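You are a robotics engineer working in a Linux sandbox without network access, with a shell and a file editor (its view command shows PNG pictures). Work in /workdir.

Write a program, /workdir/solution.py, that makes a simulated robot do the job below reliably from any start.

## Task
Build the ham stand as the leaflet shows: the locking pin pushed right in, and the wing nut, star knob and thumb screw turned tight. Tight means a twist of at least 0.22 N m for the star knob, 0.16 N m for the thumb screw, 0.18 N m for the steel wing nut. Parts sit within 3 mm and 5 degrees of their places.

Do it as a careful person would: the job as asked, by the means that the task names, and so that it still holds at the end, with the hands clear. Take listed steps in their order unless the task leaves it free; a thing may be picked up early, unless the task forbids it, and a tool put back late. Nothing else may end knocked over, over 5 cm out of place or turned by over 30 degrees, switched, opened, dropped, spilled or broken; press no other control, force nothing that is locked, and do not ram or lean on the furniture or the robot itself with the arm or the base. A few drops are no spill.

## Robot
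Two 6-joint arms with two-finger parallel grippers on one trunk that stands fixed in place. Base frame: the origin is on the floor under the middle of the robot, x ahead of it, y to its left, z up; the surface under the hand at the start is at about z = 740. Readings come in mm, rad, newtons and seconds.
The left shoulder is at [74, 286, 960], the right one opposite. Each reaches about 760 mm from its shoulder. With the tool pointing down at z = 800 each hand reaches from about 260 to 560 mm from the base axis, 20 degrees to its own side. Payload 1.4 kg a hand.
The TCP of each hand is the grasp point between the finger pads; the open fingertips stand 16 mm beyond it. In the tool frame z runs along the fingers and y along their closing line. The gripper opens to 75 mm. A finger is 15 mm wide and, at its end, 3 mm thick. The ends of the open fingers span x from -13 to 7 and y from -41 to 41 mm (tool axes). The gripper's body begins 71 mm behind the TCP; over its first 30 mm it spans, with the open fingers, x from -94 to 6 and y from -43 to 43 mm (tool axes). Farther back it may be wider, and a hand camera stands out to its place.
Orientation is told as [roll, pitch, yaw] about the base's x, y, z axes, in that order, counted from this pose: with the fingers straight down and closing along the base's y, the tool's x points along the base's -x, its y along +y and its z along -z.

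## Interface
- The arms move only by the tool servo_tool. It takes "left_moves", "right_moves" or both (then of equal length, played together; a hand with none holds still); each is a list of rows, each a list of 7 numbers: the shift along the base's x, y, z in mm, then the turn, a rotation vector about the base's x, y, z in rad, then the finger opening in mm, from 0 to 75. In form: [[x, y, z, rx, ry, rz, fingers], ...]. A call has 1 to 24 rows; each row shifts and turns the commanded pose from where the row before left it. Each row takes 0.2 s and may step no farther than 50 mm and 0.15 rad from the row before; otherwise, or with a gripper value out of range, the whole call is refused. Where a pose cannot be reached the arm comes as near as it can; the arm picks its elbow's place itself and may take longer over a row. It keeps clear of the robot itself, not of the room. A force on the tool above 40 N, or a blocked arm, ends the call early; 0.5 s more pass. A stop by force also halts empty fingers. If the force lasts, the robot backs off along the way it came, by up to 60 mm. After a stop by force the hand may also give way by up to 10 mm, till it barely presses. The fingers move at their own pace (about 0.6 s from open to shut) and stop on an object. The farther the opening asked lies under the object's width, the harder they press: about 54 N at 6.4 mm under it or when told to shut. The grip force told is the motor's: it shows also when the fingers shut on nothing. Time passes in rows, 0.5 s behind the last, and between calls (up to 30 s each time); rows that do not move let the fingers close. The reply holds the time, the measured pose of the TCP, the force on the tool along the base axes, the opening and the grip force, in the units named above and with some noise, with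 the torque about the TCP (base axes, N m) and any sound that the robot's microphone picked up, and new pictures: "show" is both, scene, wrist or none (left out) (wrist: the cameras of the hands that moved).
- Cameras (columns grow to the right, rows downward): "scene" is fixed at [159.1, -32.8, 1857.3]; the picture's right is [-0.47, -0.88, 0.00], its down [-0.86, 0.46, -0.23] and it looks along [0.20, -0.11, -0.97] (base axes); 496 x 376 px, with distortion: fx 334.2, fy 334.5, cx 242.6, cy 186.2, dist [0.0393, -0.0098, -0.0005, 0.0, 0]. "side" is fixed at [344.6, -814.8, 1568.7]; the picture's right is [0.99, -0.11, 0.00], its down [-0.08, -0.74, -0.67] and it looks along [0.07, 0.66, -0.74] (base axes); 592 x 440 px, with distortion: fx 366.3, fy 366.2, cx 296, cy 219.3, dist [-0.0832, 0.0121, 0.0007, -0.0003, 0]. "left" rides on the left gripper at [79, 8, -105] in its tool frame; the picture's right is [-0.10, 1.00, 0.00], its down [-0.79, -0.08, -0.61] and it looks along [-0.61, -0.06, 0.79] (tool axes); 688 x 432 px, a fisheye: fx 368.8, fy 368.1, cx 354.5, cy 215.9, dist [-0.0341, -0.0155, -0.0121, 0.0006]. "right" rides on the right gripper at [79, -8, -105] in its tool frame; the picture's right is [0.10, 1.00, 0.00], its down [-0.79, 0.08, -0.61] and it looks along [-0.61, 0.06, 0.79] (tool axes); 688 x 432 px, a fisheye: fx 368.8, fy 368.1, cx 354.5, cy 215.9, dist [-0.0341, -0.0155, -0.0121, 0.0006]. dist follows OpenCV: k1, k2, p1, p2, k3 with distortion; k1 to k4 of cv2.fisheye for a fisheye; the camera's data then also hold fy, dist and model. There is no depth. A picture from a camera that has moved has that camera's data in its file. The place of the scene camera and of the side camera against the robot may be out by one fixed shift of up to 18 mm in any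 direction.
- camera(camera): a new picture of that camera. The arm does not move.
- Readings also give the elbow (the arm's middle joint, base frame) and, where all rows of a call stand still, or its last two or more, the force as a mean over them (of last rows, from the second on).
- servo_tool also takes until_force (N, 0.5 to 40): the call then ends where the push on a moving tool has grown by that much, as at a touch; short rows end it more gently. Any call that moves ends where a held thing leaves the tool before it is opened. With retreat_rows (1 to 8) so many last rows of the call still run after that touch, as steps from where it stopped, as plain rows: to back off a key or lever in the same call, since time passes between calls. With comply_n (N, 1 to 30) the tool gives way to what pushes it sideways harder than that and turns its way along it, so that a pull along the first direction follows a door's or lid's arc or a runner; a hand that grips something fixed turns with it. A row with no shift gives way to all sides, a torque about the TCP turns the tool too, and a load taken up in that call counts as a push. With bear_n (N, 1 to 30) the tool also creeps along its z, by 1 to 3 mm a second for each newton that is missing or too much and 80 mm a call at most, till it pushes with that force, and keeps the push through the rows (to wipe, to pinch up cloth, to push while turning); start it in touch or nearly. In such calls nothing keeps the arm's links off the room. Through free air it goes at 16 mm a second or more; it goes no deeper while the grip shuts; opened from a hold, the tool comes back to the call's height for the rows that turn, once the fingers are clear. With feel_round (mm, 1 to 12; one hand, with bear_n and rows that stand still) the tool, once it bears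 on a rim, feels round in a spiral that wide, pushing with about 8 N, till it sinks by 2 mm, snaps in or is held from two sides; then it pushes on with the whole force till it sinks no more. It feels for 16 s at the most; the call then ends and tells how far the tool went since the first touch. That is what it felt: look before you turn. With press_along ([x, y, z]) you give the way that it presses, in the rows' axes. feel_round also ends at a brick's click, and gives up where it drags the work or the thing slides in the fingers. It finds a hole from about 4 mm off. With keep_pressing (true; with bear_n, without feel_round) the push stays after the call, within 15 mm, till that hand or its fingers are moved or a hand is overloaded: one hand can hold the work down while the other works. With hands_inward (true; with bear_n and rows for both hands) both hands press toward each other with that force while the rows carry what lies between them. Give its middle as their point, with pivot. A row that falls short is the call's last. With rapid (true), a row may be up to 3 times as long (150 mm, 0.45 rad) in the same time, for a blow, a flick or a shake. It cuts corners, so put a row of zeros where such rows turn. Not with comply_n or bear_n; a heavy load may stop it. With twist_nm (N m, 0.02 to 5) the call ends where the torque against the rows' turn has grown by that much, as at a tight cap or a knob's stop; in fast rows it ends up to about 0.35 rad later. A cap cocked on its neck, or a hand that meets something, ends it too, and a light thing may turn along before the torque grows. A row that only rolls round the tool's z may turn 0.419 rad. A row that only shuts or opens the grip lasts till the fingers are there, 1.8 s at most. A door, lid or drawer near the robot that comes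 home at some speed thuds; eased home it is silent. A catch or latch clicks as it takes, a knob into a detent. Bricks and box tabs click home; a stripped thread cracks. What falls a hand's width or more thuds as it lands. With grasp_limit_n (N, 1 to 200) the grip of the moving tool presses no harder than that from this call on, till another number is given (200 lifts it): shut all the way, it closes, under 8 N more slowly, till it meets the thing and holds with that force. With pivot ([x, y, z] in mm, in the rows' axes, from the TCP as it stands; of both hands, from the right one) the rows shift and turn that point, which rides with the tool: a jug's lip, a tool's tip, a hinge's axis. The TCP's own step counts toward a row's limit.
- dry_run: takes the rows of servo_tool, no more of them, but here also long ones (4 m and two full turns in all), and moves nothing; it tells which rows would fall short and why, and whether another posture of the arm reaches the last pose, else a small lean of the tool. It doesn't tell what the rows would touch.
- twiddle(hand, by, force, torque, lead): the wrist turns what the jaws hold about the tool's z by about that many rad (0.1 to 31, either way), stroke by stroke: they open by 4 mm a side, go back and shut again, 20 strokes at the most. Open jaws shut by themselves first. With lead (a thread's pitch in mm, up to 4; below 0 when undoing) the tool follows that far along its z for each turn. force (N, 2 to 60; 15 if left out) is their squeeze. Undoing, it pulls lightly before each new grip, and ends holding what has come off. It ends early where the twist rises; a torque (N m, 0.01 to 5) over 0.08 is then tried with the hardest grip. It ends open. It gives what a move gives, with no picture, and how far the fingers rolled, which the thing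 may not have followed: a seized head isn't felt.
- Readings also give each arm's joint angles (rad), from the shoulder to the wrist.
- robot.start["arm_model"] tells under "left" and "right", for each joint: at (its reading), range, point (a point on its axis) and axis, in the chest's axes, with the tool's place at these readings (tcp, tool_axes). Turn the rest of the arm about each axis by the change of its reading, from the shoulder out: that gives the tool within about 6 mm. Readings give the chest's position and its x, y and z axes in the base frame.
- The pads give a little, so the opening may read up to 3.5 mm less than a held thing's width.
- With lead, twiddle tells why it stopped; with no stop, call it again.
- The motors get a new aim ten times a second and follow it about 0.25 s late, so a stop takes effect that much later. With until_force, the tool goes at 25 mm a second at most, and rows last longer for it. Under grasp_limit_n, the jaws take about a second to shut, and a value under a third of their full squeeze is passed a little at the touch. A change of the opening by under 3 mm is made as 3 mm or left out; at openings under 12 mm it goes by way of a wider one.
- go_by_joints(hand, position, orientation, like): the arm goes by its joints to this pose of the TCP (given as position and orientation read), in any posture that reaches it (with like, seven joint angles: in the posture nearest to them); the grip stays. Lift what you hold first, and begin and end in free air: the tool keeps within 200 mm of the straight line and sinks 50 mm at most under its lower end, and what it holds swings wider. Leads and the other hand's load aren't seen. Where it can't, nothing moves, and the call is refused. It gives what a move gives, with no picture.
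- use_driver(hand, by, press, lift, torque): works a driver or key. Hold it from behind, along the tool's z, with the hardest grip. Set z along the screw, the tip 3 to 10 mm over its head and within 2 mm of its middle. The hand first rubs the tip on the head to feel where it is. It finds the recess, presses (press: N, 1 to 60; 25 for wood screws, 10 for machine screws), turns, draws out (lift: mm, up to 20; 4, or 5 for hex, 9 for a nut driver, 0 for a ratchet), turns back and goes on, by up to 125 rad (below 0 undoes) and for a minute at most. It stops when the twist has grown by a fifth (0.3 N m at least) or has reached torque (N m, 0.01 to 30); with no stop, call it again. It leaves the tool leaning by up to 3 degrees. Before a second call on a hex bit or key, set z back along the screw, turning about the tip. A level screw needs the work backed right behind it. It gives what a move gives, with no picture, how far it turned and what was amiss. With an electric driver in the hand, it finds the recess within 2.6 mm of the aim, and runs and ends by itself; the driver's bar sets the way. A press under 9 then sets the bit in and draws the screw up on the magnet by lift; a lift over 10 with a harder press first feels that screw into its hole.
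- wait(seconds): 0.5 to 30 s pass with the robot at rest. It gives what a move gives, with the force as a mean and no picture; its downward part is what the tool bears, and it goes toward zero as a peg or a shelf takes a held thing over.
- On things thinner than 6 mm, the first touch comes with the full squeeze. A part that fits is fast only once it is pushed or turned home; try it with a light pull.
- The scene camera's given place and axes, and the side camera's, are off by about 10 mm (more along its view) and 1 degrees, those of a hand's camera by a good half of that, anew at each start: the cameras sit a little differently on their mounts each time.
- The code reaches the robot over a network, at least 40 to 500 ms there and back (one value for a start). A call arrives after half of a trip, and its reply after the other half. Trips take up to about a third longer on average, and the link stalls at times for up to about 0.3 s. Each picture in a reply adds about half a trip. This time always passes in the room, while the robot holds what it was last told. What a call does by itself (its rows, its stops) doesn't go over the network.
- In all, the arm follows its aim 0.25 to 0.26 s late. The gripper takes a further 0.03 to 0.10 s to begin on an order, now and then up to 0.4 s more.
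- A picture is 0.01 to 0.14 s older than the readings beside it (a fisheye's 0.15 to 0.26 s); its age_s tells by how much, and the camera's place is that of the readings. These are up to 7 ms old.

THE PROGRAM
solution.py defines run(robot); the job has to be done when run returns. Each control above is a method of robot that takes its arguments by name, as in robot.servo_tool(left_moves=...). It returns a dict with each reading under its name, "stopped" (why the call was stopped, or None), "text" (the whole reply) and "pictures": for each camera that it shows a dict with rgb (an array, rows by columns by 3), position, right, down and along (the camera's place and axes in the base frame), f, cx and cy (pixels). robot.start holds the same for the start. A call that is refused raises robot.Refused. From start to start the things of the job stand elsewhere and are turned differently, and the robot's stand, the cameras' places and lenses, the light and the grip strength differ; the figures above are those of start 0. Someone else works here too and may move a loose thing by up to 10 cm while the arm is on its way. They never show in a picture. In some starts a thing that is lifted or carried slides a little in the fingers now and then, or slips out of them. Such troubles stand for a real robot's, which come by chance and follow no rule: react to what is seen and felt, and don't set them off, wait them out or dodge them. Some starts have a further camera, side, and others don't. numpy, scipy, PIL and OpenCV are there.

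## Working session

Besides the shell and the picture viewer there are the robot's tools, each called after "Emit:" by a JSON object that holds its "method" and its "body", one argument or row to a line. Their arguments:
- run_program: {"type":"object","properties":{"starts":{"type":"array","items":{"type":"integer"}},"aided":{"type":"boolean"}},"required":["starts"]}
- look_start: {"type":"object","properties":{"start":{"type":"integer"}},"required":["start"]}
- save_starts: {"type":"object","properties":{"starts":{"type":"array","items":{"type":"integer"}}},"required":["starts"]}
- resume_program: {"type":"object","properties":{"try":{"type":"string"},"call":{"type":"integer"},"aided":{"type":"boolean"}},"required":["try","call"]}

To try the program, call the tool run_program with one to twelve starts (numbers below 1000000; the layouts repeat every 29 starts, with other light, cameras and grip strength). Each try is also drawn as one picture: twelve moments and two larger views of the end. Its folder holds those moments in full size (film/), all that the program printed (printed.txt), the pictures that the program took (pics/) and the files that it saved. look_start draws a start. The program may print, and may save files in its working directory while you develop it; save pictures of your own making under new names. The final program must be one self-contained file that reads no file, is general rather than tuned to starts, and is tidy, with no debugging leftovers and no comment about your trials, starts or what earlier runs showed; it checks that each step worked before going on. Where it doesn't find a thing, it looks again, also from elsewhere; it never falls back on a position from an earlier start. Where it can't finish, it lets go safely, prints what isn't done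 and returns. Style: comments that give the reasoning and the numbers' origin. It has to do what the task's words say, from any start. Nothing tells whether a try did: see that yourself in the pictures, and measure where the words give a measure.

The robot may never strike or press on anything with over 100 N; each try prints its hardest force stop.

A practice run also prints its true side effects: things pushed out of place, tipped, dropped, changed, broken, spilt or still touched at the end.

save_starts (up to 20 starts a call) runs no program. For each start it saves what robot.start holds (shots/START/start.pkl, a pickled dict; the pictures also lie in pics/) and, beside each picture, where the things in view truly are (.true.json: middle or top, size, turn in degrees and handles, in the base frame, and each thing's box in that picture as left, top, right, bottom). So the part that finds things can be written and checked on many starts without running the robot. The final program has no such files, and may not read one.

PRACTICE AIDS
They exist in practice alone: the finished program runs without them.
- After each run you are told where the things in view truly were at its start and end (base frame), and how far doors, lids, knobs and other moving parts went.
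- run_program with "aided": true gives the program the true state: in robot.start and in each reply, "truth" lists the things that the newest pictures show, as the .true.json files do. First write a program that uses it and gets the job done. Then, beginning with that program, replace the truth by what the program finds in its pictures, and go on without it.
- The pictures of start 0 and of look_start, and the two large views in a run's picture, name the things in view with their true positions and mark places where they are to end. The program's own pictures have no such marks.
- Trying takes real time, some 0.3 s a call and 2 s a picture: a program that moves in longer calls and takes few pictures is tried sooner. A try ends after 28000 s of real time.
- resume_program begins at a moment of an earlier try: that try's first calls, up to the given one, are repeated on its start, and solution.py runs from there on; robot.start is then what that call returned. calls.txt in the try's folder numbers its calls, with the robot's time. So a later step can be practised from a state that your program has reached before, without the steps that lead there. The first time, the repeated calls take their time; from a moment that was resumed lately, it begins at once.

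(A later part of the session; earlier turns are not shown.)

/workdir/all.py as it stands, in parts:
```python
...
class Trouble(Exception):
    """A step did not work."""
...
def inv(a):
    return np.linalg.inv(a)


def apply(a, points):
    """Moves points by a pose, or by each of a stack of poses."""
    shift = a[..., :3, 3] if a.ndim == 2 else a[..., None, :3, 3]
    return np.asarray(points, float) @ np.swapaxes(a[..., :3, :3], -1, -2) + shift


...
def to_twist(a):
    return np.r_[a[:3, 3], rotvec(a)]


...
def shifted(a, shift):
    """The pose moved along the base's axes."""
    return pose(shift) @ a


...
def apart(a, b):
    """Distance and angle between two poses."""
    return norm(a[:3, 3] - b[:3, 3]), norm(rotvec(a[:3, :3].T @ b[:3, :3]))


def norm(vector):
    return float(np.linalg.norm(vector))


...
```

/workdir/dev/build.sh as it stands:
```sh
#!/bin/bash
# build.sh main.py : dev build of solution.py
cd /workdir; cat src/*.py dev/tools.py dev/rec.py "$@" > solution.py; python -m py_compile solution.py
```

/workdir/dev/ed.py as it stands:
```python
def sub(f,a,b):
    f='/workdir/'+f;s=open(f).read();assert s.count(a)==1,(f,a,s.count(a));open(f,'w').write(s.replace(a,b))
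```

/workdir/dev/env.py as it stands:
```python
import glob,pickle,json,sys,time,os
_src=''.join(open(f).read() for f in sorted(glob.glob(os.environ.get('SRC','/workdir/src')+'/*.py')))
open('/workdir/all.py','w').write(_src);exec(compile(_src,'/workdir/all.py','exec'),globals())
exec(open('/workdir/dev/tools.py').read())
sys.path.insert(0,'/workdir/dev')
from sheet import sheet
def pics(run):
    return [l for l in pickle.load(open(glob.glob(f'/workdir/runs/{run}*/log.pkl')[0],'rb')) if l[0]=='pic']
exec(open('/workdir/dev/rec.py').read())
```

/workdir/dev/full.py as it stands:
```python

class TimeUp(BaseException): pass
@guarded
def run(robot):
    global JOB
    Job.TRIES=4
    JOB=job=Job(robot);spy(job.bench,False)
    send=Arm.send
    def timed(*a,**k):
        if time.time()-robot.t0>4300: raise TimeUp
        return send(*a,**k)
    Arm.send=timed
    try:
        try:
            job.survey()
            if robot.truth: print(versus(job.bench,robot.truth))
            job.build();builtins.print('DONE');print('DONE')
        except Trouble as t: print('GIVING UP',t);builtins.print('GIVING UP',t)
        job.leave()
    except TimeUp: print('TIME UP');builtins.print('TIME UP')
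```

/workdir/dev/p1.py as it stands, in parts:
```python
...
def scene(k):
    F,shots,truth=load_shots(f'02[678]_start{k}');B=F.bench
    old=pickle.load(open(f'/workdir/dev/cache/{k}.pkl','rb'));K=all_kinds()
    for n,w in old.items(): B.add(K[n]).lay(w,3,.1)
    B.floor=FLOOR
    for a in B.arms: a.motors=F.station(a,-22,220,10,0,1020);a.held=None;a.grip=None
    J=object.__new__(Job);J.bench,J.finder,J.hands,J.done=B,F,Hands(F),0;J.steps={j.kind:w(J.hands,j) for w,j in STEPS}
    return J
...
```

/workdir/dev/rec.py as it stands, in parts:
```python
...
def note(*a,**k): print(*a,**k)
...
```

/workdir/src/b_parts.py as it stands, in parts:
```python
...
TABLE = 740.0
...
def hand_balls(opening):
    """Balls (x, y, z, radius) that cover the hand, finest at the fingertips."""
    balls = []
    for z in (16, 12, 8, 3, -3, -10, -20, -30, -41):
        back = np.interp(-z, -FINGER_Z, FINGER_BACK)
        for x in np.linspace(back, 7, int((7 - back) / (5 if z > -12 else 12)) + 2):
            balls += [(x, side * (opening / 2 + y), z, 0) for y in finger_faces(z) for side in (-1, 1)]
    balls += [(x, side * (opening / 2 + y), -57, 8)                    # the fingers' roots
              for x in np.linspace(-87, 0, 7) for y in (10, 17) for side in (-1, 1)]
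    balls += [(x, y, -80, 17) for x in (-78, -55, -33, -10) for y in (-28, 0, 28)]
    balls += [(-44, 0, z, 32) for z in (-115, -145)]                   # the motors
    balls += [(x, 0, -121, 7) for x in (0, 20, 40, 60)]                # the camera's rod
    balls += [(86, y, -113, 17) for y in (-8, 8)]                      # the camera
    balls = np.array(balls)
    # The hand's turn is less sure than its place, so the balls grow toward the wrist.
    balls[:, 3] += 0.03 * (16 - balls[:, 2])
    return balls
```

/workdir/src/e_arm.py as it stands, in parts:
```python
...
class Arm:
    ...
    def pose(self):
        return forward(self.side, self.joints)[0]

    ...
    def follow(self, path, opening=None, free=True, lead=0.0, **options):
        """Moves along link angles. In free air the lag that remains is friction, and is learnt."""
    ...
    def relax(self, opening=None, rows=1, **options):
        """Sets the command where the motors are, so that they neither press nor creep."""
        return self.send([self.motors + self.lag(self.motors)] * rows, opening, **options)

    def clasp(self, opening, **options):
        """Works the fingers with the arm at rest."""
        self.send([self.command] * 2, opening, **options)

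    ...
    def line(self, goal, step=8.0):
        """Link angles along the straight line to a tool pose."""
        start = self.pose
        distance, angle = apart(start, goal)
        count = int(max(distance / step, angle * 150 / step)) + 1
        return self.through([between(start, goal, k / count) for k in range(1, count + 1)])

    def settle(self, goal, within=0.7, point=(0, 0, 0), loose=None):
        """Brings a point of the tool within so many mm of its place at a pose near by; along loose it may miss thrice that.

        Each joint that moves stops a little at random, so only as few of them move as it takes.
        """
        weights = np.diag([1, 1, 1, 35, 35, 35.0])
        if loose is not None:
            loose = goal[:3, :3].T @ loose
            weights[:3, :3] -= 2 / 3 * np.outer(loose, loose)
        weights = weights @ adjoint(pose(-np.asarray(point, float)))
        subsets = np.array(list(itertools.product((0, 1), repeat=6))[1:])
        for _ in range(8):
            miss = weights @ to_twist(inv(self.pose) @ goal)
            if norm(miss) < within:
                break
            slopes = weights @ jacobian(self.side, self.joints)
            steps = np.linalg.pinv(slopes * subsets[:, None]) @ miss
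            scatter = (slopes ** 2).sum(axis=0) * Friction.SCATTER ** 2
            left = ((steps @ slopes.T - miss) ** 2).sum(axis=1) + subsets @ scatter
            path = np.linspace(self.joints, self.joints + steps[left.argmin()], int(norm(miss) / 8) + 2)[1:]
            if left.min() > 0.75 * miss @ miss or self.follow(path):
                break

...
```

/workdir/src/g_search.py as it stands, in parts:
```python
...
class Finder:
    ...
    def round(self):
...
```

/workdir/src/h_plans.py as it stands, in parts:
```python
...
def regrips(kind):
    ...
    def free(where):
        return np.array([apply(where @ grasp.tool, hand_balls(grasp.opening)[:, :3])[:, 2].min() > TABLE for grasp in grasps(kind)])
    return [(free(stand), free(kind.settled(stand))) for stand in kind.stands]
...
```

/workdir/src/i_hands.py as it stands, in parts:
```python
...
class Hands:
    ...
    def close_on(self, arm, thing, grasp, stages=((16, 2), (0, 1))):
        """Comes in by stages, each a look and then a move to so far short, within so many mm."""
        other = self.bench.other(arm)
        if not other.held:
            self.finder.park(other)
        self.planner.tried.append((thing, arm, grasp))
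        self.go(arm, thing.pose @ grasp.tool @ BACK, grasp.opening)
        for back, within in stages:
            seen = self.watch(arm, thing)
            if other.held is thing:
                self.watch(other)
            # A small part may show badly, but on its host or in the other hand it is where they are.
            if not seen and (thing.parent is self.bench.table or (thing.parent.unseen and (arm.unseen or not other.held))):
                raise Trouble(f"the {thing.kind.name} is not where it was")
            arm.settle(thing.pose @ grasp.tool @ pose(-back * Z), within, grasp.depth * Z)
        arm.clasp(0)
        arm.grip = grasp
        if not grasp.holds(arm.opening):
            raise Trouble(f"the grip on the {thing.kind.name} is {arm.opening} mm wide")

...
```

```bash
cd /workdir; export OMP_NUM_THREADS=1; cat > /tmp/e1.py <<'EOF'
import sys; sys.path.insert(0,'/workdir/dev')
from ed import sub
sub('src/e_arm.py','''        for _ in range(8):
            miss = weights @ to_twist(inv(self.pose) @ goal)
            if norm(miss) < within:
                break
''','''        learnt, force, before, stalls = self.friction.state.copy(), self.force, np.inf, 0
        for _ in range(8):
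            miss = weights @ to_twist(inv(self.pose) @ goal)
            if norm(miss) < within:
                break
            if norm(miss) > max(0.8 * before, 2.5):
                stalls += 1 + (norm(self.force - force) > 10)
            if stalls > 2:  # that is no friction: something is in the way
                note('blocked', norm(miss).round(1), (self.force - force).round())
                self.friction.state = learnt
                self.relax()
                break
            before = norm(miss)
''')
sub('src/i_hands.py','''            arm.settle(thing.pose @ grasp.tool @ pose(-back * Z), within, grasp.depth * Z)
        arm.clasp(0)
''','''            # A fingertip that drags on the table sticks, so the last few mm lead straight down.
            goal = thing.pose @ grasp.tool @ pose(-back * Z)
            high = shifted(goal, Z * max(TABLE + 5 - lowest_point(goal, grasp.opening), 0))
            arm.settle(high, within, grasp.depth * Z)
            if apart(arm.pose, high)[0] > 5:
                raise Trouble(f"something is in the way of the {arm.name} hand")
        if apart(goal, high)[0] > 0.5:
            arm.follow(arm.line(goal, 1.5), free=False)
        arm.clasp(0)
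''')
sub('src/b_parts.py','''    balls[:, 3] += 0.03 * (16 - balls[:, 2])
    return balls
''','''    balls[:, 3] += 0.03 * (16 - balls[:, 2])
    return balls


def lowest_point(tool, opening):
    balls = hand_balls(opening)
    return (apply(tool, balls[:, :3])[:, 2] - balls[:, 3]).min()
''')
sub('src/h_plans.py','''apply(where @ grasp.tool, hand_balls(grasp.opening)[:, :3])[:, 2].min() > TABLE for''','''lowest_point(where @ grasp.tool, grasp.opening) > TABLE - 1 for''')
EOF
python /tmp/e1.py; cat /tmp/s2.out | cut -c1-200; cat src/g_search.py | head -250
```

```text
0 43s [ 231.  515.    0. 2000.] ok 0.77 0.27 | ok 0.37 0.26 | ok 0.83 0.31 | ok 0.57 0.26
1 41s [ 323.  607.    0. 2000.] ok 0.76 0.26 | ok 0.32 0.24 | ok 0.84 0.26 | ok 0.86 0.23
2 42s [ 203.  564.    0. 2000.] ok 0.67 0.16 | ok 0.37 0.17 | ok 0.83 0.24 | ok 0.81 0.24
3 42s [ 197.  700.    0. 2000.] ok 0.72 0.25 | ok 0.37 0.25 | ok 0.85 0.37 | ok 0.79 0.14
4 45s [ 288.  561.    0. 2000.] ok 0.78 0.27 | ok 0.34 0.20 | ok 0.82 0.23 | ok 0.82 0.20
5 43s [ 248.  653.    0. 2000.] ok 0.81 0.25 | ok 0.40 0.27 | ok 0.80 0.27 | ok 0.80 0.18
6 41s [ 179.  667.    0. 2000.] ok 0.83 0.27 | ok 0.41 0.29 | ok 0.87 0.27 | ok 0.83 0.21
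7 40s [ 242.  702.    0. 2000.] ok 0.82 0.23 | ok 0.41 0.23 | ok 0.76 0.31 | ok 0.83 0.21
8 42s [ 192.  750.    0. 2000.] ok 0.75 0.30 | ok 0.43 0.21 | ok 0.86 0.33 | ok 0.80 0.22
9 39s [ 196.  604.    0. 2000.] ok 0.82 0.22 | ok 0.40 0.23 | ok 0.78 0.24 | ok 0.56 0.13
10 43s [ 296.  762.    0. 2000.] ok 0.74 0.17 | ok 0.37 0.18 | ok 0.83 0.22 | ok 0.78 0.15
11 44s [ 279.  659.    0. 2000.] ok 0.79 0.27 | ok 0.32 0.28 | ok 0.85 0.37 | ok 0.82 0.31
12 42s [ 190.  612.    0. 2000.] ok 0.83 0.26 | ok 0.38 0.27 | ok 0.82 0.21 | ok 0.81 0.16
13 45s [ 243.  615.    0. 2000.] ok 0.81 0.18 | ok 0.37 0.16 | ok 0.83 0.24 | ok 0.74 0.25
14 42s [ 287.  703.    0. 2000.] ok 0.76 0.26 | ok 0.31 0.21 | ok 0.85 0.26 | ok 0.84 0.27
15 43s [ 286.  561.    0. 2000.] ok 0.82 0.28 | ok 0.38 0.27 | ok 0.87 0.28 | ok 0.84 0.17
16 47s [ 230.  607.    0. 2000.] ok 0.84 0.25 | ok 0.37 0.23 | ok 0.82 0.24 | ok 0.78 0.17
17 47s [ 239.  653.    0. 2000.] ok 0.77 0.25 | ok 0.38 0.27 | ok 0.85 0.33 | ok 0.76 0.32
18 48s [ 246.  758.    0. 2000.] ok 0.82 0.21 | ok 0.38 0.21 | ok 0.71 0.13 | ok 0.86 0.24
19 44s [ 146.  758.    0. 2000.] ok 0.73 0.20 | ok 0.32 0.24 | ok 0.81 0.24 | ok 0.61 0.12
20 44s [ 241.  658.    0. 2000.] ok 0.81 0.15 | ok 0.36 0.13 | ok 0.74 0.20 | ok 0.84 0.12
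21 41s [ 226.  563.    0. 2000.] ok 0.81 0.28 | ok 0.39 0.26 | ok 0.83 0.31 | ok 0.72 0.24
22 38s [ 242.  662.    0. 2000.] ok 0.79 0.29 | ok 0.39 0.26 | ok 0.85 0.31 | ok 0.80 0.17
23 40s [ 186.  606.    0. 2000.] ok 0.83 0.29 | ok 0.35 0.29 | ok 0.83 0.29 | ok 0.79 0.20


# ------------------------------------------------------------------ finding things

def ramp(values, low, high):
    return ((values - low) / (high - low)).clip(0, 1)


class Shot:
    """A picture with the state of the arm that took it, kept for searching."""

    def __init__(self, arm, view):
        self.arm, self.view, self.state = arm, view, (arm.motors, arm.slack)
        hand = inv(arm.camera.local)
        self.screens = [(arm.model, hand, 1.5), (PALM, hand, 1.5)]
        self.clear = ~(self.cover(*self.screens[0][:2]) | self.cover(*self.screens[1][:2]))
        self.camera = arm.camera.pose

    @contextlib.contextmanager
    def revisit(self):
        """Thinks of the arm as it stood for this picture."""
        arm = self.arm
        now, (arm.motors, arm.slack) = (arm.motors, arm.slack), self.state
        arm.shake()
        yield
        arm.motors, arm.slack = now
        arm.shake()

    def cover(self, model, seen):
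        """The pixels that a model covers, with a rim of 3 px."""
        mask = np.zeros(self.view.rgb.shape[:2], np.uint8)
        for solid in model.solids:
            ends = solid.points[[edge[:2] for edge in solid.edges]]
            points = apply(seen, np.linspace(ends[:, 0], ends[:, 1], 9).reshape(-1, 3))
            points = points[points[:, 2] > 5]
            if len(points):
                cv2.fillConvexPoly(mask, cv2.convexHull(self.view.project(points).astype(np.int32)), 1)
        return cv2.dilate(mask, np.ones((7, 7), np.uint8)) > 0

    def at(self, image, points):
        """Values of an image at a grid of points of the room, and whether each is in view."""
        pixels = self.view.project(apply(inv(self.camera), points))
        return sample(image, pixels), self.view.inside(pixels) & (sample(self.clear.astype(np.uint8), pixels) > 0)

    def colours(self, green):
        """How wooden, steely and dark each pixel is against the table's green.

        Red over green exceeds the table's by 0.15 on steel and 0.45 on wood;
        green over blue by 0.4 on wood; the knob is a third as bright.
        """
        light, red, yellow = np.moveaxis(self.view.channels - green, 2, 0)
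        wood = ramp(red, 0.15, 0.3) * ramp(yellow, 0.05, 0.2)
        dark = ramp(-light, 0.6, 0.95) * (1 - wood)
        return {"wood": wood, "dark": dark, "steel": ramp(red, 0.04, 0.11) * (1 - wood) * (1 - dark)}


def level_grid(low, high, cell, height):
    x, y = np.meshgrid(np.arange(low[0], high[0], cell), np.arange(low[1], high[1], cell), indexing="ij")
    return np.dstack([x, y, np.full(x.shape, height)])


class Finder:
    """Searches the table for things by colour and shape, and confirms them by their edges."""

    # Inward swing, reach, pitch and inward turn of the hand for a round of pictures. Together
    # they show each spot of the table at least twice; 1000 mm up the hand passes over everything.
    ROUND = [(60, 300, 0, -70), (45, 250, 10, -35), (25, 380, 10, 10), (-15, 350, 10, 105),
             (0, 300, 10, -20), (-15, 350, 0, -70)]

    def __init__(self, bench):
        self.bench, self.green = bench, {}

    def station(self, arm, swing, reach, pitch, turn, height=1000):
        yaw = -arm.side * swing * DEG
        place = (60 + reach * np.cos(yaw), 300 * arm.side + reach * np.sin(yaw), height)
        return arm.solve(tool_pose(place, yaw, pitch * DEG) @ yawed(arm.side * turn * DEG))[0]

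    def park(self, arm):
        goal = self.station(arm, -22, 220, 10, 0, 1020)
        if abs(arm.joints - goal).max() > 0.1:
            self.bench.travel(arm, goal)

    def round(self):
        shots = []
        for arm in self.bench.arms:
            self.park(self.bench.other(arm))
            for station in self.ROUND:
                with contextlib.suppress(Trouble):
                    self.bench.travel(arm, self.station(arm, *station), 0, 15)  # shut fingers hide the least
                    shots.append(Shot(arm, arm.look()))
        return shots

    def calibrate(self):
        """Finds the board and learns the arms' errors from it; gives the pictures."""
        bench, shots = self.bench, self.round()
        self.find_table(shots)
        self.find_board(shots)
        for arm in bench.arms[::-1]:
            self.park(bench.other(arm))
            for _ in range(5):
                with contextlib.suppress(Trouble):
                    bench.travel(arm, self.telling_view(arm))
                    view = arm.look()
                    bench.observe(arm, view, bench.things[BOARD])
                    shots.append(Shot(arm, view))
        for shot in shots:
            with shot.revisit():
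                shot.camera = shot.arm.camera.pose
        self.find_table(shots)
        return shots

    def survey(self, shots):
        self.find_leaflet(shots)
        for kind in (HOLDER, ARM, POST, PIN, RING, REST, KNOB, NUT, SCREW):
            self.find(kind, shots)
        self.bench.floor = FLOOR

    def find_table(self, shots):
        """The table's colour in each camera, and where that colour ends."""
        grid = level_grid((100, -900), (1100, 900), 8, TABLE)
        votes = np.zeros(grid.shape[:2])
        for arm in self.bench.arms:
            seen = [(shot, *shot.at(shot.view.channels, grid)) for shot in shots if shot.arm is arm]
            # Nothing else there has so little red in it as the table.
            middle = (abs(grid[..., :2] - (450, 0)) < (250, 450)).all(axis=-1)
            colours = np.vstack([values[ok & middle] for _, values, ok in seen])
            self.green[arm] = np.median(colours[colours[:, 1] < np.percentile(colours[:, 1], 60)], axis=0)
            for shot, values, ok in seen:
                votes += ok * np.where(abs(values - self.green[arm])[..., 1:].max(axis=-1) < 0.07, 1, -1)
        # Narrow bits of green elsewhere are worn away; the 16 mm that this takes off the top are given back, less 6.
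        patches = cv2.connectedComponents(cv2.erode((votes > 0).astype(np.uint8), np.ones((5, 5), np.uint8)))[1]
        sizes = np.bincount(patches[patches > 0])  # board and leaflet may cut the green in two
        cells = grid[sizes[patches] > 0.1 * sizes.max()]
        middle, size, angle = cv2.minAreaRect(np.float32(cells[:, :2]))
        corners = cv2.boxPoints((middle, (size[0] + 20, size[1] + 20), angle))
        self.bench.top = Solid([(*corner, z) for corner in corners for z in (0, 2000)])

    def find_leaflet(self, shots):
        """It stands on a patch of table that no picture shows, facing the robot; green shows before and beside it."""
        grid, board = level_grid((100, -900), (1100, 900), 8, TABLE), self.bench.things[BOARD]
        free = np.zeros(grid.shape[:2])
        for shot in shots:
            values, ok = shot.at(shot.view.channels, grid)
            free = np.maximum(free, ok & (abs(values - self.green[shot.arm])[..., 1:].max(axis=-1) < 0.07))
        free[BOARD.model.distance(apply(inv(board.pose), grid + 10 * Z)) < 8] = 0.5
        found = []
        for yaw in np.arange(-135, -45, 2) * DEG:
            x, y, _ = np.moveaxis(apply(yawed(-yaw), level_grid((-320, -320), (321, 321), 8, 0)), -1, 0)
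            inside = (abs(x) < 206) & (y > 4) & (y < 190)
            before, beside = (abs(x) < 210) & (abs(y + 12) < 10), (abs(abs(x) - 225) < 12) & (abs(y - 40) < 50)
            scores = cv2.filter2D(free, -1, sum(sign * part / part.sum() for sign, part in ((-2, inside), (1, before), (1, beside))))
            found.append((scores.max(), yawed(yaw, grid.reshape(-1, 3)[scores.argmax()])))
        score, where = max(found, key=lambda entry: entry[0])
        if score > 1:  # of 2
            self.bench.add(LEAFLET).lay(where, 8, 0.03)

    def find_board(self, shots):
        bench = self.bench
        guess = self.candidates(BOARD, self.paint(BOARD, shots))[0][1]
        shots = sorted(shots, key=lambda shot: -self.share(shot, BOARD, guess))
        # Before they are calibrated, the cameras are up to 20 mm and some degrees off.
        ends = [self.weigh(BOARD, guess @ turn, shots, [10, 10, 8, 0.03, 0.03, 0.04]) for turn in BOARD.alike]
        board = bench.add(BOARD)
        bench.table.blur([15, 15, 0, 0, 0, 0.04], guess)
        board.lay(max(ends, key=lambda end: end[0])[1], 0.1, 0.0005)
        count = 0
        for shot in shots:
            if self.share(shot, BOARD, board.pose) > 0.3:
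                with shot.revisit():
                    count += bench.observe(shot.arm, shot.view, board, 0.5, shot.screens)
        if count < 3:
            raise Trouble("the board is not found")

    def telling_view(self, arm):
        """Link angles that show the board and at which the arm's pose is least sure."""
        bench, board = self.bench, self.bench.things[BOARD]
        joints = bench.rng.uniform([-0.4, -0.8, 0.7, -0.6, 0.6, -1.8], [1.1, 1.0, 2.4, 1.4, 2.5, 1.8], (3000, 6))
        tools = forward(arm.side, joints)[0]
        seen = apply(inv(tools @ arm.camera.local), board.middle[None])[:, 0]
        # The middle of the picture's free half lies 16 degrees above its centre.
        good = (unit(seen) @ (0, -0.28, 0.96) > 0.95) & (seen[:, 2] < 480) & (tools[:, 0, 3] < 520)
        joints = joints[good & (arm.solve(tools)[1] > 0.08)][:60]
        joints = joints[bench.clearance(arm, joints, arm.opening) > 20]
        if not len(joints):
            raise Trouble("no view of the board")
        doubts = []
        for angles in joints:
            slopes = arm.features(angles, np.sign(arm.joints - angles))[:, :-6]
            doubt = slopes @ bench.belief.covariance[arm.slot, arm.slot][:-6, :-6] @ slopes.T
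            lever = np.diag([1, 1, 1, 150, 150, 150]) @ jacobian(arm.side, angles)
            doubts.append(np.trace(lever @ doubt @ lever.T))
        return joints[np.argmax(doubts)]

    def viewpoints(self, arm, points, used=(), rise=55 * DEG, ignore=(), others=(None,)):
        """(cost, link angles) of the best place for a camera to see some points from, if there is one.

        It is near, about rise above level, far in angle from the camera places already used,
        and clear of the other arm at each of some link angles and openings.
        """
        bench, rng, count, middle = self.bench, self.bench.rng, 9000, np.mean(points, axis=0)
        high, around = rng.normal(rise, 0.3, count).clip(0.1, 1.5), rng.uniform(0, 2 * np.pi, count)
        ways = np.column_stack([np.cos(high) * np.cos(around), np.cos(high) * np.sin(around), np.sin(high)])
        least = 130 + 1.2 * np.linalg.norm(points - middle, axis=1).max()
        distance = least + rng.exponential(60, count)
        right = unit(np.cross(ways, rng.normal(size=(count, 3))))
        cameras = np.tile(np.eye(4), (count, 1, 1))
        # The part of the picture that the fingers leave free lies 17 degrees above its centre.
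        cameras[:, :3, :3] = np.stack([right, np.cross(right, ways), -ways], axis=-1) @ rot(-17 * DEG * X)
        cameras[:, :3, 3] = middle + ways * distance[:, None]
        joints, reach = arm.solve(cameras @ inv(arm.camera.local))
        costs = (distance - least) / 60 + 2 * abs(high - rise) + 0.05 / reach.clip(0.01) + 0.3 * abs(joints - arm.joints).max(axis=1)
        for place in used:
            costs += 4 * (ways @ unit(place - middle)).clip(0) ** 4
        order = [k for k in np.argsort(costs) if reach[k] > 0.08]
        other = bench.other(arm)
        screens = [(thing.model, thing.pose) for thing in bench.things.values() if thing not in ignore]
        screens.append((hand_body(round(other.opening)), other.pose))
        links, best = LINK_SHARES @ forward(other.side, other.joints)[1], (np.inf, None)
        while order and costs[order[0]] < best[0]:
            free, order = np.array(order[:200]), order[200:]
            for posture in others:
                free = free[bench.clearance(arm, joints[free], 0, others=posture) > 22] if len(free) else free
            for k in free[costs[free] < best[0]]:
                eye = cameras[k, :3, 3]
                hidden = np.any([model.hides(apply(inv(where), eye), apply(inv(where), points)) for model, where in screens], axis=0)
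                behind = (cdist(np.linspace(eye, middle, 12), links) < LINK_RADII).any()
                best = min(best, (costs[k] + 8 * max(hidden.mean(), behind), joints[k]), key=lambda entry: entry[0])
        return best

    def close_looks(self, points, count, ignore=(), rise=50 * DEG, before=()):
        """Pictures of some points from near by, each from another side than those before."""
        bench, shots = self.bench, []
        for _ in range(count + 2):
            used = [shot.camera[:3, 3] for shot in (*before, *shots)]
            options = [(*self.viewpoints(arm, points, used, rise, ignore), arm) for arm in bench.arms if not arm.held]
            _, joints, arm = min(options, key=lambda option: option[0])
            with contextlib.suppress(Trouble):
                if joints is not None:
                    self.park(bench.other(arm))
                    bench.travel(arm, joints, 0)
                    view = arm.look()
                    bench.scan(arm, view, ())
                    shots.append(Shot(arm, view))
            if len(shots) == count:
                break
        return shots

    def locate(self, thing):
        """Makes sure of where a loose thing lies: it looks where the thing was, then round there, then all over the table."""
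        was, wrong = thing.middle, []
```

```bash
cd /workdir; export OMP_NUM_THREADS=1; sed -n 250,460p src/g_search.py; tail -5 /tmp/s2.out
```

```text
        was, wrong = thing.middle, []
        if not thing.lost and self.confirm(thing):
            return
        for near in (True, False, True, False)[int(was[2] < TABLE):]:
            # Till the thing is found the hands keep above its full height.
            for arm in self.bench.arms:
                self.park(arm)
            self.bench.floor = TABLE + min(2 * thing.model.radius, 190)
            shots = self.close_looks(was + box(both(80), both(80), (0,)), 3, (thing,), 65 * DEG) if near else self.round()
            self.bench.floor = FLOOR
            for _ in range(2):
                if self.find(thing.kind, shots, was[:2] + [[-220], [220]] if near else None, wrong):
                    if self.confirm(thing):
                        return
                    wrong.append(thing.middle)
        raise Trouble(f"the {thing.kind.name} is not found")

    def confirm(self, thing):
        """Close looks tell whether a thing is about where it is believed to be, and how it lies there."""
        kind = thing.kind
        shots = self.close_looks(apply(thing.pose, kind.skin), 2, (thing,))
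        reach = kind.model.radius + 20
        if not shots or not self.find(kind, shots, thing.middle[:2] + [[-reach], [reach]], believed=[thing.pose]):
            return False
        if kind is POST:  # its cross hole shows only from low down
            foot = kind.skin[kind.skin[:, 2] < 40]
            shots += self.close_looks(apply(thing.pose, foot), 1, (thing,), 20 * DEG)
        evidence, count = np.zeros(len(kind.alike)), 0
        for shot in shots:
            with shot.revisit():
                count += self.bench.observe(shot.arm, shot.view, thing)
                evidence += [self.bench.fit(shot.arm, shot.view, thing, turn=turn).evidence for turn in kind.alike]
        note('confirm', kind.name, count, len(shots), evidence.round(1))
        if evidence.argmax():
            thing.lay(thing.pose @ kind.alike[evidence.argmax()], 2, 2 / kind.model.radius)
        return count >= min(len(shots), 2)

    def share(self, shot, kind, where):
        return shot.at(shot.view.channels, apply(where, kind.skin)[None])[1].mean()

    def best_shots(self, kind, where, shots, count=3):
        middle = apply(where, kind.model.middle)
        return sorted(shots, key=lambda shot: -self.share(shot, kind, where) / norm(shot.camera[:3, 3] - middle))[:count]

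    def paint(self, kind, shots):
        """For each picture, where it has a thing's colour, and where that counts: what a known thing explains says nothing."""
        images = {}
        for shot in shots:
            colours = shot.colours(self.green[shot.arm])
            known = np.zeros(shot.clear.shape, np.float32)
            for other in self.bench.others(kind):
                covered = shot.cover(other.model, inv(shot.camera) @ other.pose)
                known = np.maximum(known, covered * (colours["wood"] if other.kind.colour == "wood" else 1))
            images[shot] = np.dstack([colours[kind.colour], 1 - known]).astype(np.float32)
        return images

    def read(self, shot, image, grid):
        """A painted picture's colour at some points, and how far it counts: not where they are seen against floor or wall."""
        (values, ok), eye = shot.at(image, grid), shot.camera[:3, 3]
        behind = eye + (grid - eye) * (TABLE - eye[2]) / (grid[..., 2:] - eye[2]).clip(max=-1)
        return values[..., 0], values[..., 1] * (ok & (self.bench.top.distance(behind) < 0))

    def candidates(self, kind, images, area=None):
        """Poses at which the thing's colour fills its cross-sections and ends at their rims, best first."""
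        bounds = np.percentile(self.bench.top.points[:, :2], (0, 100), axis=0)
        low, high = bounds if area is None else np.clip(area, *bounds)
        cell = float(np.clip(kind.model.radius / 18, 2.5, 8))
        pad = int((kind.model.radius + 30) / cell)
        yaws = np.linspace(0, 2 * np.pi, int(np.clip(kind.model.radius / 2, 24, 72)), endpoint=False)
        rng, found = np.random.default_rng(0), []
        for rest in kind.rests + kind.perches:
            rest = shifted(rest, -apply(rest, kind.model.middle) * (1, 1, 0))
            levels = []
            for height in np.percentile(apply(rest, kind.skin)[:, 2], [15, 50, 85]) - 1:
                grid, total, weight = level_grid(low, high, cell, height), 0.02, 0.3
                for shot, image in images.items():
                    colour, trust = self.read(shot, image, grid)
                    trust *= 300 ** 2 / ((grid - shot.camera[:3, 3]) ** 2).sum(axis=-1)
                    total, weight = total + trust * colour, weight + trust
                local = level_grid((-pad * cell,) * 2, (pad * cell,) * 2, cell, height)
                inside = kind.model.gap(apply(inv(rest), local)) < 1.5
                away = cv2.distanceTransform((~inside).astype(np.uint8), cv2.DIST_L2, 3) * cell
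                rim = (away > cell) & (away < 8 + 2 * cell)
                levels.append((np.pad((total / weight) ** 1.5, 2 * pad, constant_values=0.2).astype(np.float32),
                               [rng.permutation(local[part])[:70] for part in (inside, rim)]))
            # Only spots with much of the colour about them are worth all the turns.
            size = 2 * int(0.4 * kind.model.radius / cell) + 3
            dense = cv2.blur(sum(level for level, _ in levels), (size, size))[2 * pad:-2 * pad, 2 * pad:-2 * pad]
            dense -= 0.7 * cv2.blur(dense, (3 * size, 3 * size))
            i, j = np.unravel_index(np.argsort(-dense, axis=None)[:2500], dense.shape)
            scores = np.zeros((len(yaws), len(i)))
            for score, yaw in zip(scores, yaws):
                for level, parts in levels:
                    for sign, points in zip((1, -1), parts):
                        steps = np.round(apply(yawed(yaw), points)[:, :2] / cell).astype(int) + 2 * pad
                        cells = (i * level.shape[1] + j)[:, None] + steps @ (level.shape[1], 1)
                        score += sign * level.ravel()[cells].mean(axis=1) / len(levels)
            for _ in range(5):
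                k, n = np.unravel_index(scores.argmax(), scores.shape)
                found.append((scores[k, n], yawed(yaws[k], grid[i[n], j[n]] * (1, 1, 0)) @ rest))
                near = np.hypot(i - i[n], j - j[n]) * cell < 0.3 * kind.model.radius + 8
                scores[np.outer(self.twins(kind, rest, yaws, yaws[k]) | kind.small, near)] = -1
        return sorted(found, key=lambda entry: -entry[0])

    def overlaps(self, kind, poses, shot, image, cell, reach):
        """How well the outlines of some poses cover the thing's colour in a picture (0 to 1), for each shift on the table.

        Gives also the share of each pose that the picture shows.
        """
        eye, middle, points = shot.camera[:3, 3], apply(poses[0], kind.model.middle), apply(poses, kind.cloud)
        shown = np.ones(points.shape[:2], bool)
        for other in self.bench.others(kind):
            back = inv(other.pose)
            shown[shown] = ~other.model.hides(apply(back, eye), apply(back, points[shown]))
        # Outline and colour are both cast onto the level through the thing's middle.
        flat = eye + (points - eye) * (middle[2] - eye[2]) / (points[..., 2:] - eye[2]).clip(max=-20)
        cells = ((flat - middle)[..., :2] / cell).round().astype(int).clip(-60, 60)
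        half = abs(cells).max() + 6
        size = (half + reach + 0.5) * cell
        colour, trust = self.read(shot, image, level_grid(middle[:2] - size + cell / 2, middle[:2] + size, cell, middle[2]))
        # Steel differs from the table only where it mirrors the room above, and not the table itself.
        rays, normals = unit(points - eye), kind.normals @ np.swapaxes(poses[:, :3, :3], 1, 2)
        facing = (rays * normals).sum(axis=-1)
        bright = (facing < 0) & (rays[..., 2] > 2 * facing * normals[..., 2]) | (kind.colour != "steel")

        def draw(some):
            masks = np.zeros((len(poses), 2 * half + 1, 2 * half + 1), np.float32)
            masks[(np.nonzero(some)[0], *(cells[some] + half).T)] = 1
            return np.array([cv2.morphologyEx(mask, cv2.MORPH_CLOSE, np.ones((3, 3))) for mask in masks])
        masks, halos = draw(shown & bright), np.array([cv2.dilate(mask, np.ones((13, 13))) - mask for mask in draw(shown)])
        common, own, stray = (np.tensordot(shapes, sliding_window_view(layer, shapes.shape[1:]), ((1, 2), (2, 3)))
                              for shapes, layer in ((masks, trust * colour), (masks, trust), (halos, trust * colour)))
        return common / (own + stray + 5), shown.mean(axis=1) * own[:, reach, reach] / (masks.sum(axis=(1, 2)) + 1)

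    def silhouettes(self, kind, guess, images):
        """Poses near a guess whose outlines match the pictures, best first."""
        cell, found = kind.model.radius / 14, []
        reach, slip = int(6 + 8 / cell), 2 * round(4 / cell) + 1  # the cameras' places disagree by up to 4 mm
        yaws, shots = np.arange(0, 360, 10) * DEG, self.best_shots(kind, guess, images, 4)
        for rest in kind.rests + kind.perches:
            rest = shifted(rest, -apply(rest, kind.model.middle) * (1, 1, 0))
            poses = np.array([yawed(yaw, apply(guess, kind.model.middle) * (1, 1, 0)) @ rest for yaw in yaws])
            total, weight = 0, 0.2
            for shot in shots:
                maps, shares = self.overlaps(kind, poses, shot, images[shot], cell, reach)
                maps = 0.9 * maximum_filter(maps, (1, slip, slip)) + 0.1 * maps
                total, weight = total + maps * shares[:, None, None], weight + shares[:, None, None]
            scores = total / weight
            for _ in range(2):
                k, i, j = np.unravel_index(scores.argmax(), scores.shape)
                found.append((scores[k, i, j], shifted(poses[k], cell * np.array([i - reach, j - reach, 0]))))
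                scores[self.twins(kind, rest, yaws, yaws[k])] = 0
        least = max(0.3, 0.75 * max(score for score, _ in found))
        return [(score, where) for score, where in found if score > least]

    def twins(self, kind, rest, yaws, yaw):
        """Which turns of a thing on the table are much the same as this one."""
        twins = [yawed(yaw) @ rest @ turn @ inv(rest) for turn in kind.same]
        return np.any([abs(wrap(yaws - heading(twin[:3, 0]))) < 0.7 for twin in twins if twin[2, 2] > 0.9], axis=0)

    def vacant(self, kind, where):
        """Whether a pose leaves the known things their room."""
        skin = apply(where, kind.skin)
        return all((other.model.gap(apply(inv(other.pose), skin)) < -3).mean() < 0.1 for other in self.bench.others(kind))

    def weigh(self, kind, where, shots, sigma=None):
        """Fits a guess in the three best pictures; gives the evidence and the mean of the fitted poses."""
        middle = apply(where, kind.model.middle)
        size = max(kind.model.radius / 70, 1)
        root = adjoint(inv(where) @ pose(middle)) * (sigma or [3 * size, 3 * size, 1.5, 0.012, 0.012, 0.12 / size])
        fits = []
        for shot in self.best_shots(kind, where, shots):
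            back = inv(shot.camera)
            screens = shot.screens + [(other.model, back @ other.pose, -0.3) for other in self.bench.others(kind)]
            fits.append(Fit(shot.view, kind.model, back @ where, root @ root.T, screens))
        weights = np.array([max(fit.evidence, 0) + 1e-3 for fit in fits])
        moved = where @ from_twist(weights @ [fit.twist for fit in fits] / weights.sum())
        turn = rotvec(moved[:3, :3] @ where[:3, :3].T)[2]
        where = shifted(turned(where, middle, turn * Z), (apply(moved, kind.model.middle) - middle) * (1, 1, 0))
        return sum(fit.evidence for fit in fits) / max(sum(fit.count for fit in fits), 10), where

    def find(self, kind, shots, area=None, wrong=(), believed=()):
        """Looks for a thing in some pictures, except at places known to be wrong, and if it is there believes so."""
        images, tried = self.paint(kind, shots), list(wrong)
        # Colour and edges together score 0.7 or more on a small thing and under 0.4 elsewhere; on a big one over 0.2.
        best, answer, self.log = 0.45 if kind.small else 0.1, None, []
        candidates = self.candidates(kind, images, area)
        for score, guess in [(max(candidates[0][0], 0.05), where) for where in believed] + candidates[:12 if kind.small else 5]:
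            place = apply(guess, kind.model.middle)
            if score < 0.05 or any(norm((place - other)[:2]) < 12 for other in tried) or (kind.small and best > 0.65):
                continue
            if kind.small:  # cross-sections tell where it is, but not how it lies
                tried.append(place)
                guesses = self.silhouettes(kind, guess, images)
            else:
                guesses = [(score, guess)] * bool(score > 0.7 * candidates[0][0])
            for (score, guess), turn in itertools.product(guesses, kind.alike):
                evidence, where = self.weigh(kind, guess @ turn, shots)
                self.log.append((kind, score, evidence, where))
                if evidence + score > best and self.vacant(kind, where):
                    best, answer = evidence + score, where
        if answer is not None:
            self.bench.add(kind).lay(answer, 3, min(4 / kind.model.radius, 0.15))
        return answer is not None
19 44s [ 146.  758.    0. 2000.] ok 0.73 0.20 | ok 0.32 0.24 | ok 0.81 0.24 | ok 0.61 0.12
20 44s [ 241.  658.    0. 2000.] ok 0.81 0.15 | ok 0.36 0.13 | ok 0.74 0.20 | ok 0.84 0.12
21 41s [ 226.  563.    0. 2000.] ok 0.81 0.28 | ok 0.39 0.26 | ok 0.83 0.31 | ok 0.72 0.24
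22 38s [ 242.  662.    0. 2000.] ok 0.79 0.29 | ok 0.39 0.26 | ok 0.85 0.31 | ok 0.80 0.17
23 40s [ 186.  606.    0. 2000.] ok 0.83 0.29 | ok 0.35 0.29 | ok 0.83 0.29 | ok 0.79 0.20
```

```bash
cd /workdir; export OMP_NUM_THREADS=1; sleep 200; tail -5 /tmp/s2.out; timeout 370 python dev/fake.py short 10 2 5 19 2>&1 | cut -c1-900
```

```text
24 40s [ 192.  752.    0. 2000.] ok 0.77 0.22 | ok 0.41 0.24 | ok 0.76 0.24 | ok 0.48 0.22
25 41s [ 190.  715.    0. 2000.] ok 0.76 0.18 | ok 0.39 0.20 | ok 0.83 0.19 | ok 0.80 0.18
26 43s [ 195.  801.    0. 2000.] ok 0.80 0.26 | ok 0.44 0.25 | ok 0.78 0.16 | ok 0.84 0.16
27 36s [ 242.  750.    0. 2000.] ok 0.78 0.17 | ok 0.40 0.16 | ok 0.82 0.19 | ok 0.78 0.13
28 42s [ 242.  654.    0. 2000.] ok 0.85 0.23 | ok 0.37 0.25 | ok 0.84 0.27 | ok 0.86 0.19
== 10 94s calls 469 strokes 13
  spiked rest 4.0 left w 40 spot; spiked rest 0.5 left w 3 direct; wing nut 4.5 right w 36 spot; wing nut 0.4 right w 36 direct; upright 4.3 left w 30 spot; upright 0.1 right w 30 direct; swing options [((1.8), 0)]; locking pin 4.4 right w 7.6 spot; locking pin 0.8 right w 21.6 direct; wooden arm 4.0 right w 40 spot; wooden arm 1.0 right w 40 direct; star knob 0.3 right w 37.6 direct; hoof ring 4.2 left w 22 handover; thumb screw 5.3 left w 65 skew 0.21 spot; thumb screw 1.8 right w 34 direct; DONE
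== 2 112s calls 400 strokes 10
  spiked rest 1.0 left w 40 direct; wing nut 7.7 left w 36 spot; wing nut 4.7 left w 35.4 spot; wing nut 0.4 left w 36 direct; upright 0.6 left w 30 direct; swing options [((10.2), 0), ((8.1), 8), ((inf), -8), ((4.7), 14), ((inf), -14)]; locking pin 0.9 right w 21.6 direct; wooden arm 1.7 right w 40 direct; star knob 0.3 right w 37.6 direct; hoof ring 0.3 left w 22 direct; thumb screw 4.6 left w 65 spot; thumb screw 1.7 left w 34 direct; DONE
== 5 97s calls 412 strokes 11
  spiked rest 0.7 left w 40 direct; wing nut 7.6 right w 36 spot; wing nut 4.9 right w 35.4 spot; wing nut 0.4 right w 36 direct; upright 0.1 right w 30 direct; swing options [((1.8), 0)]; locking pin 4.2 right w 7.6 handover; wooden arm 1.0 right w 40 direct; star knob 0.4 right w 37.6 direct; hoof ring 0.4 left w 22 direct; thumb screw 4.4 left w 7.3 handover; DONE
== 19 129s calls 398 strokes 11
  spiked rest 0.6 left w 40 direct; wing nut 7.9 left w 36 spot; wing nut 5.4 left w 35.4 spot; wing nut 1.2 left w 36 direct; upright 1.3 left w 30 direct; swing options [((inf), 0), ((11.6), 8), ((inf), -8), ((inf), -14)]; locking pin 4.4 left w 7.6 spot; locking pin 1.8 left w 7.6 direct;   push 34.1 11.9 [0. 0. 0.];   push 11.9 -11.6 [0. 0. 0.]; wooden arm 0.8 right w 40 direct; star knob 0.7 right w 37.6 direct; hoof ring 0.4 right w 22 direct; thumb screw 0.7 right w 34 direct; DONE
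```

```bash
cd /workdir; dev/build.sh dev/full.py; rm -rf old/src_068; cp -r src old/src_068; df -h /workdir | tail -1
```

```text
/dev/vda        252G  8.0G   74G  10% /
```

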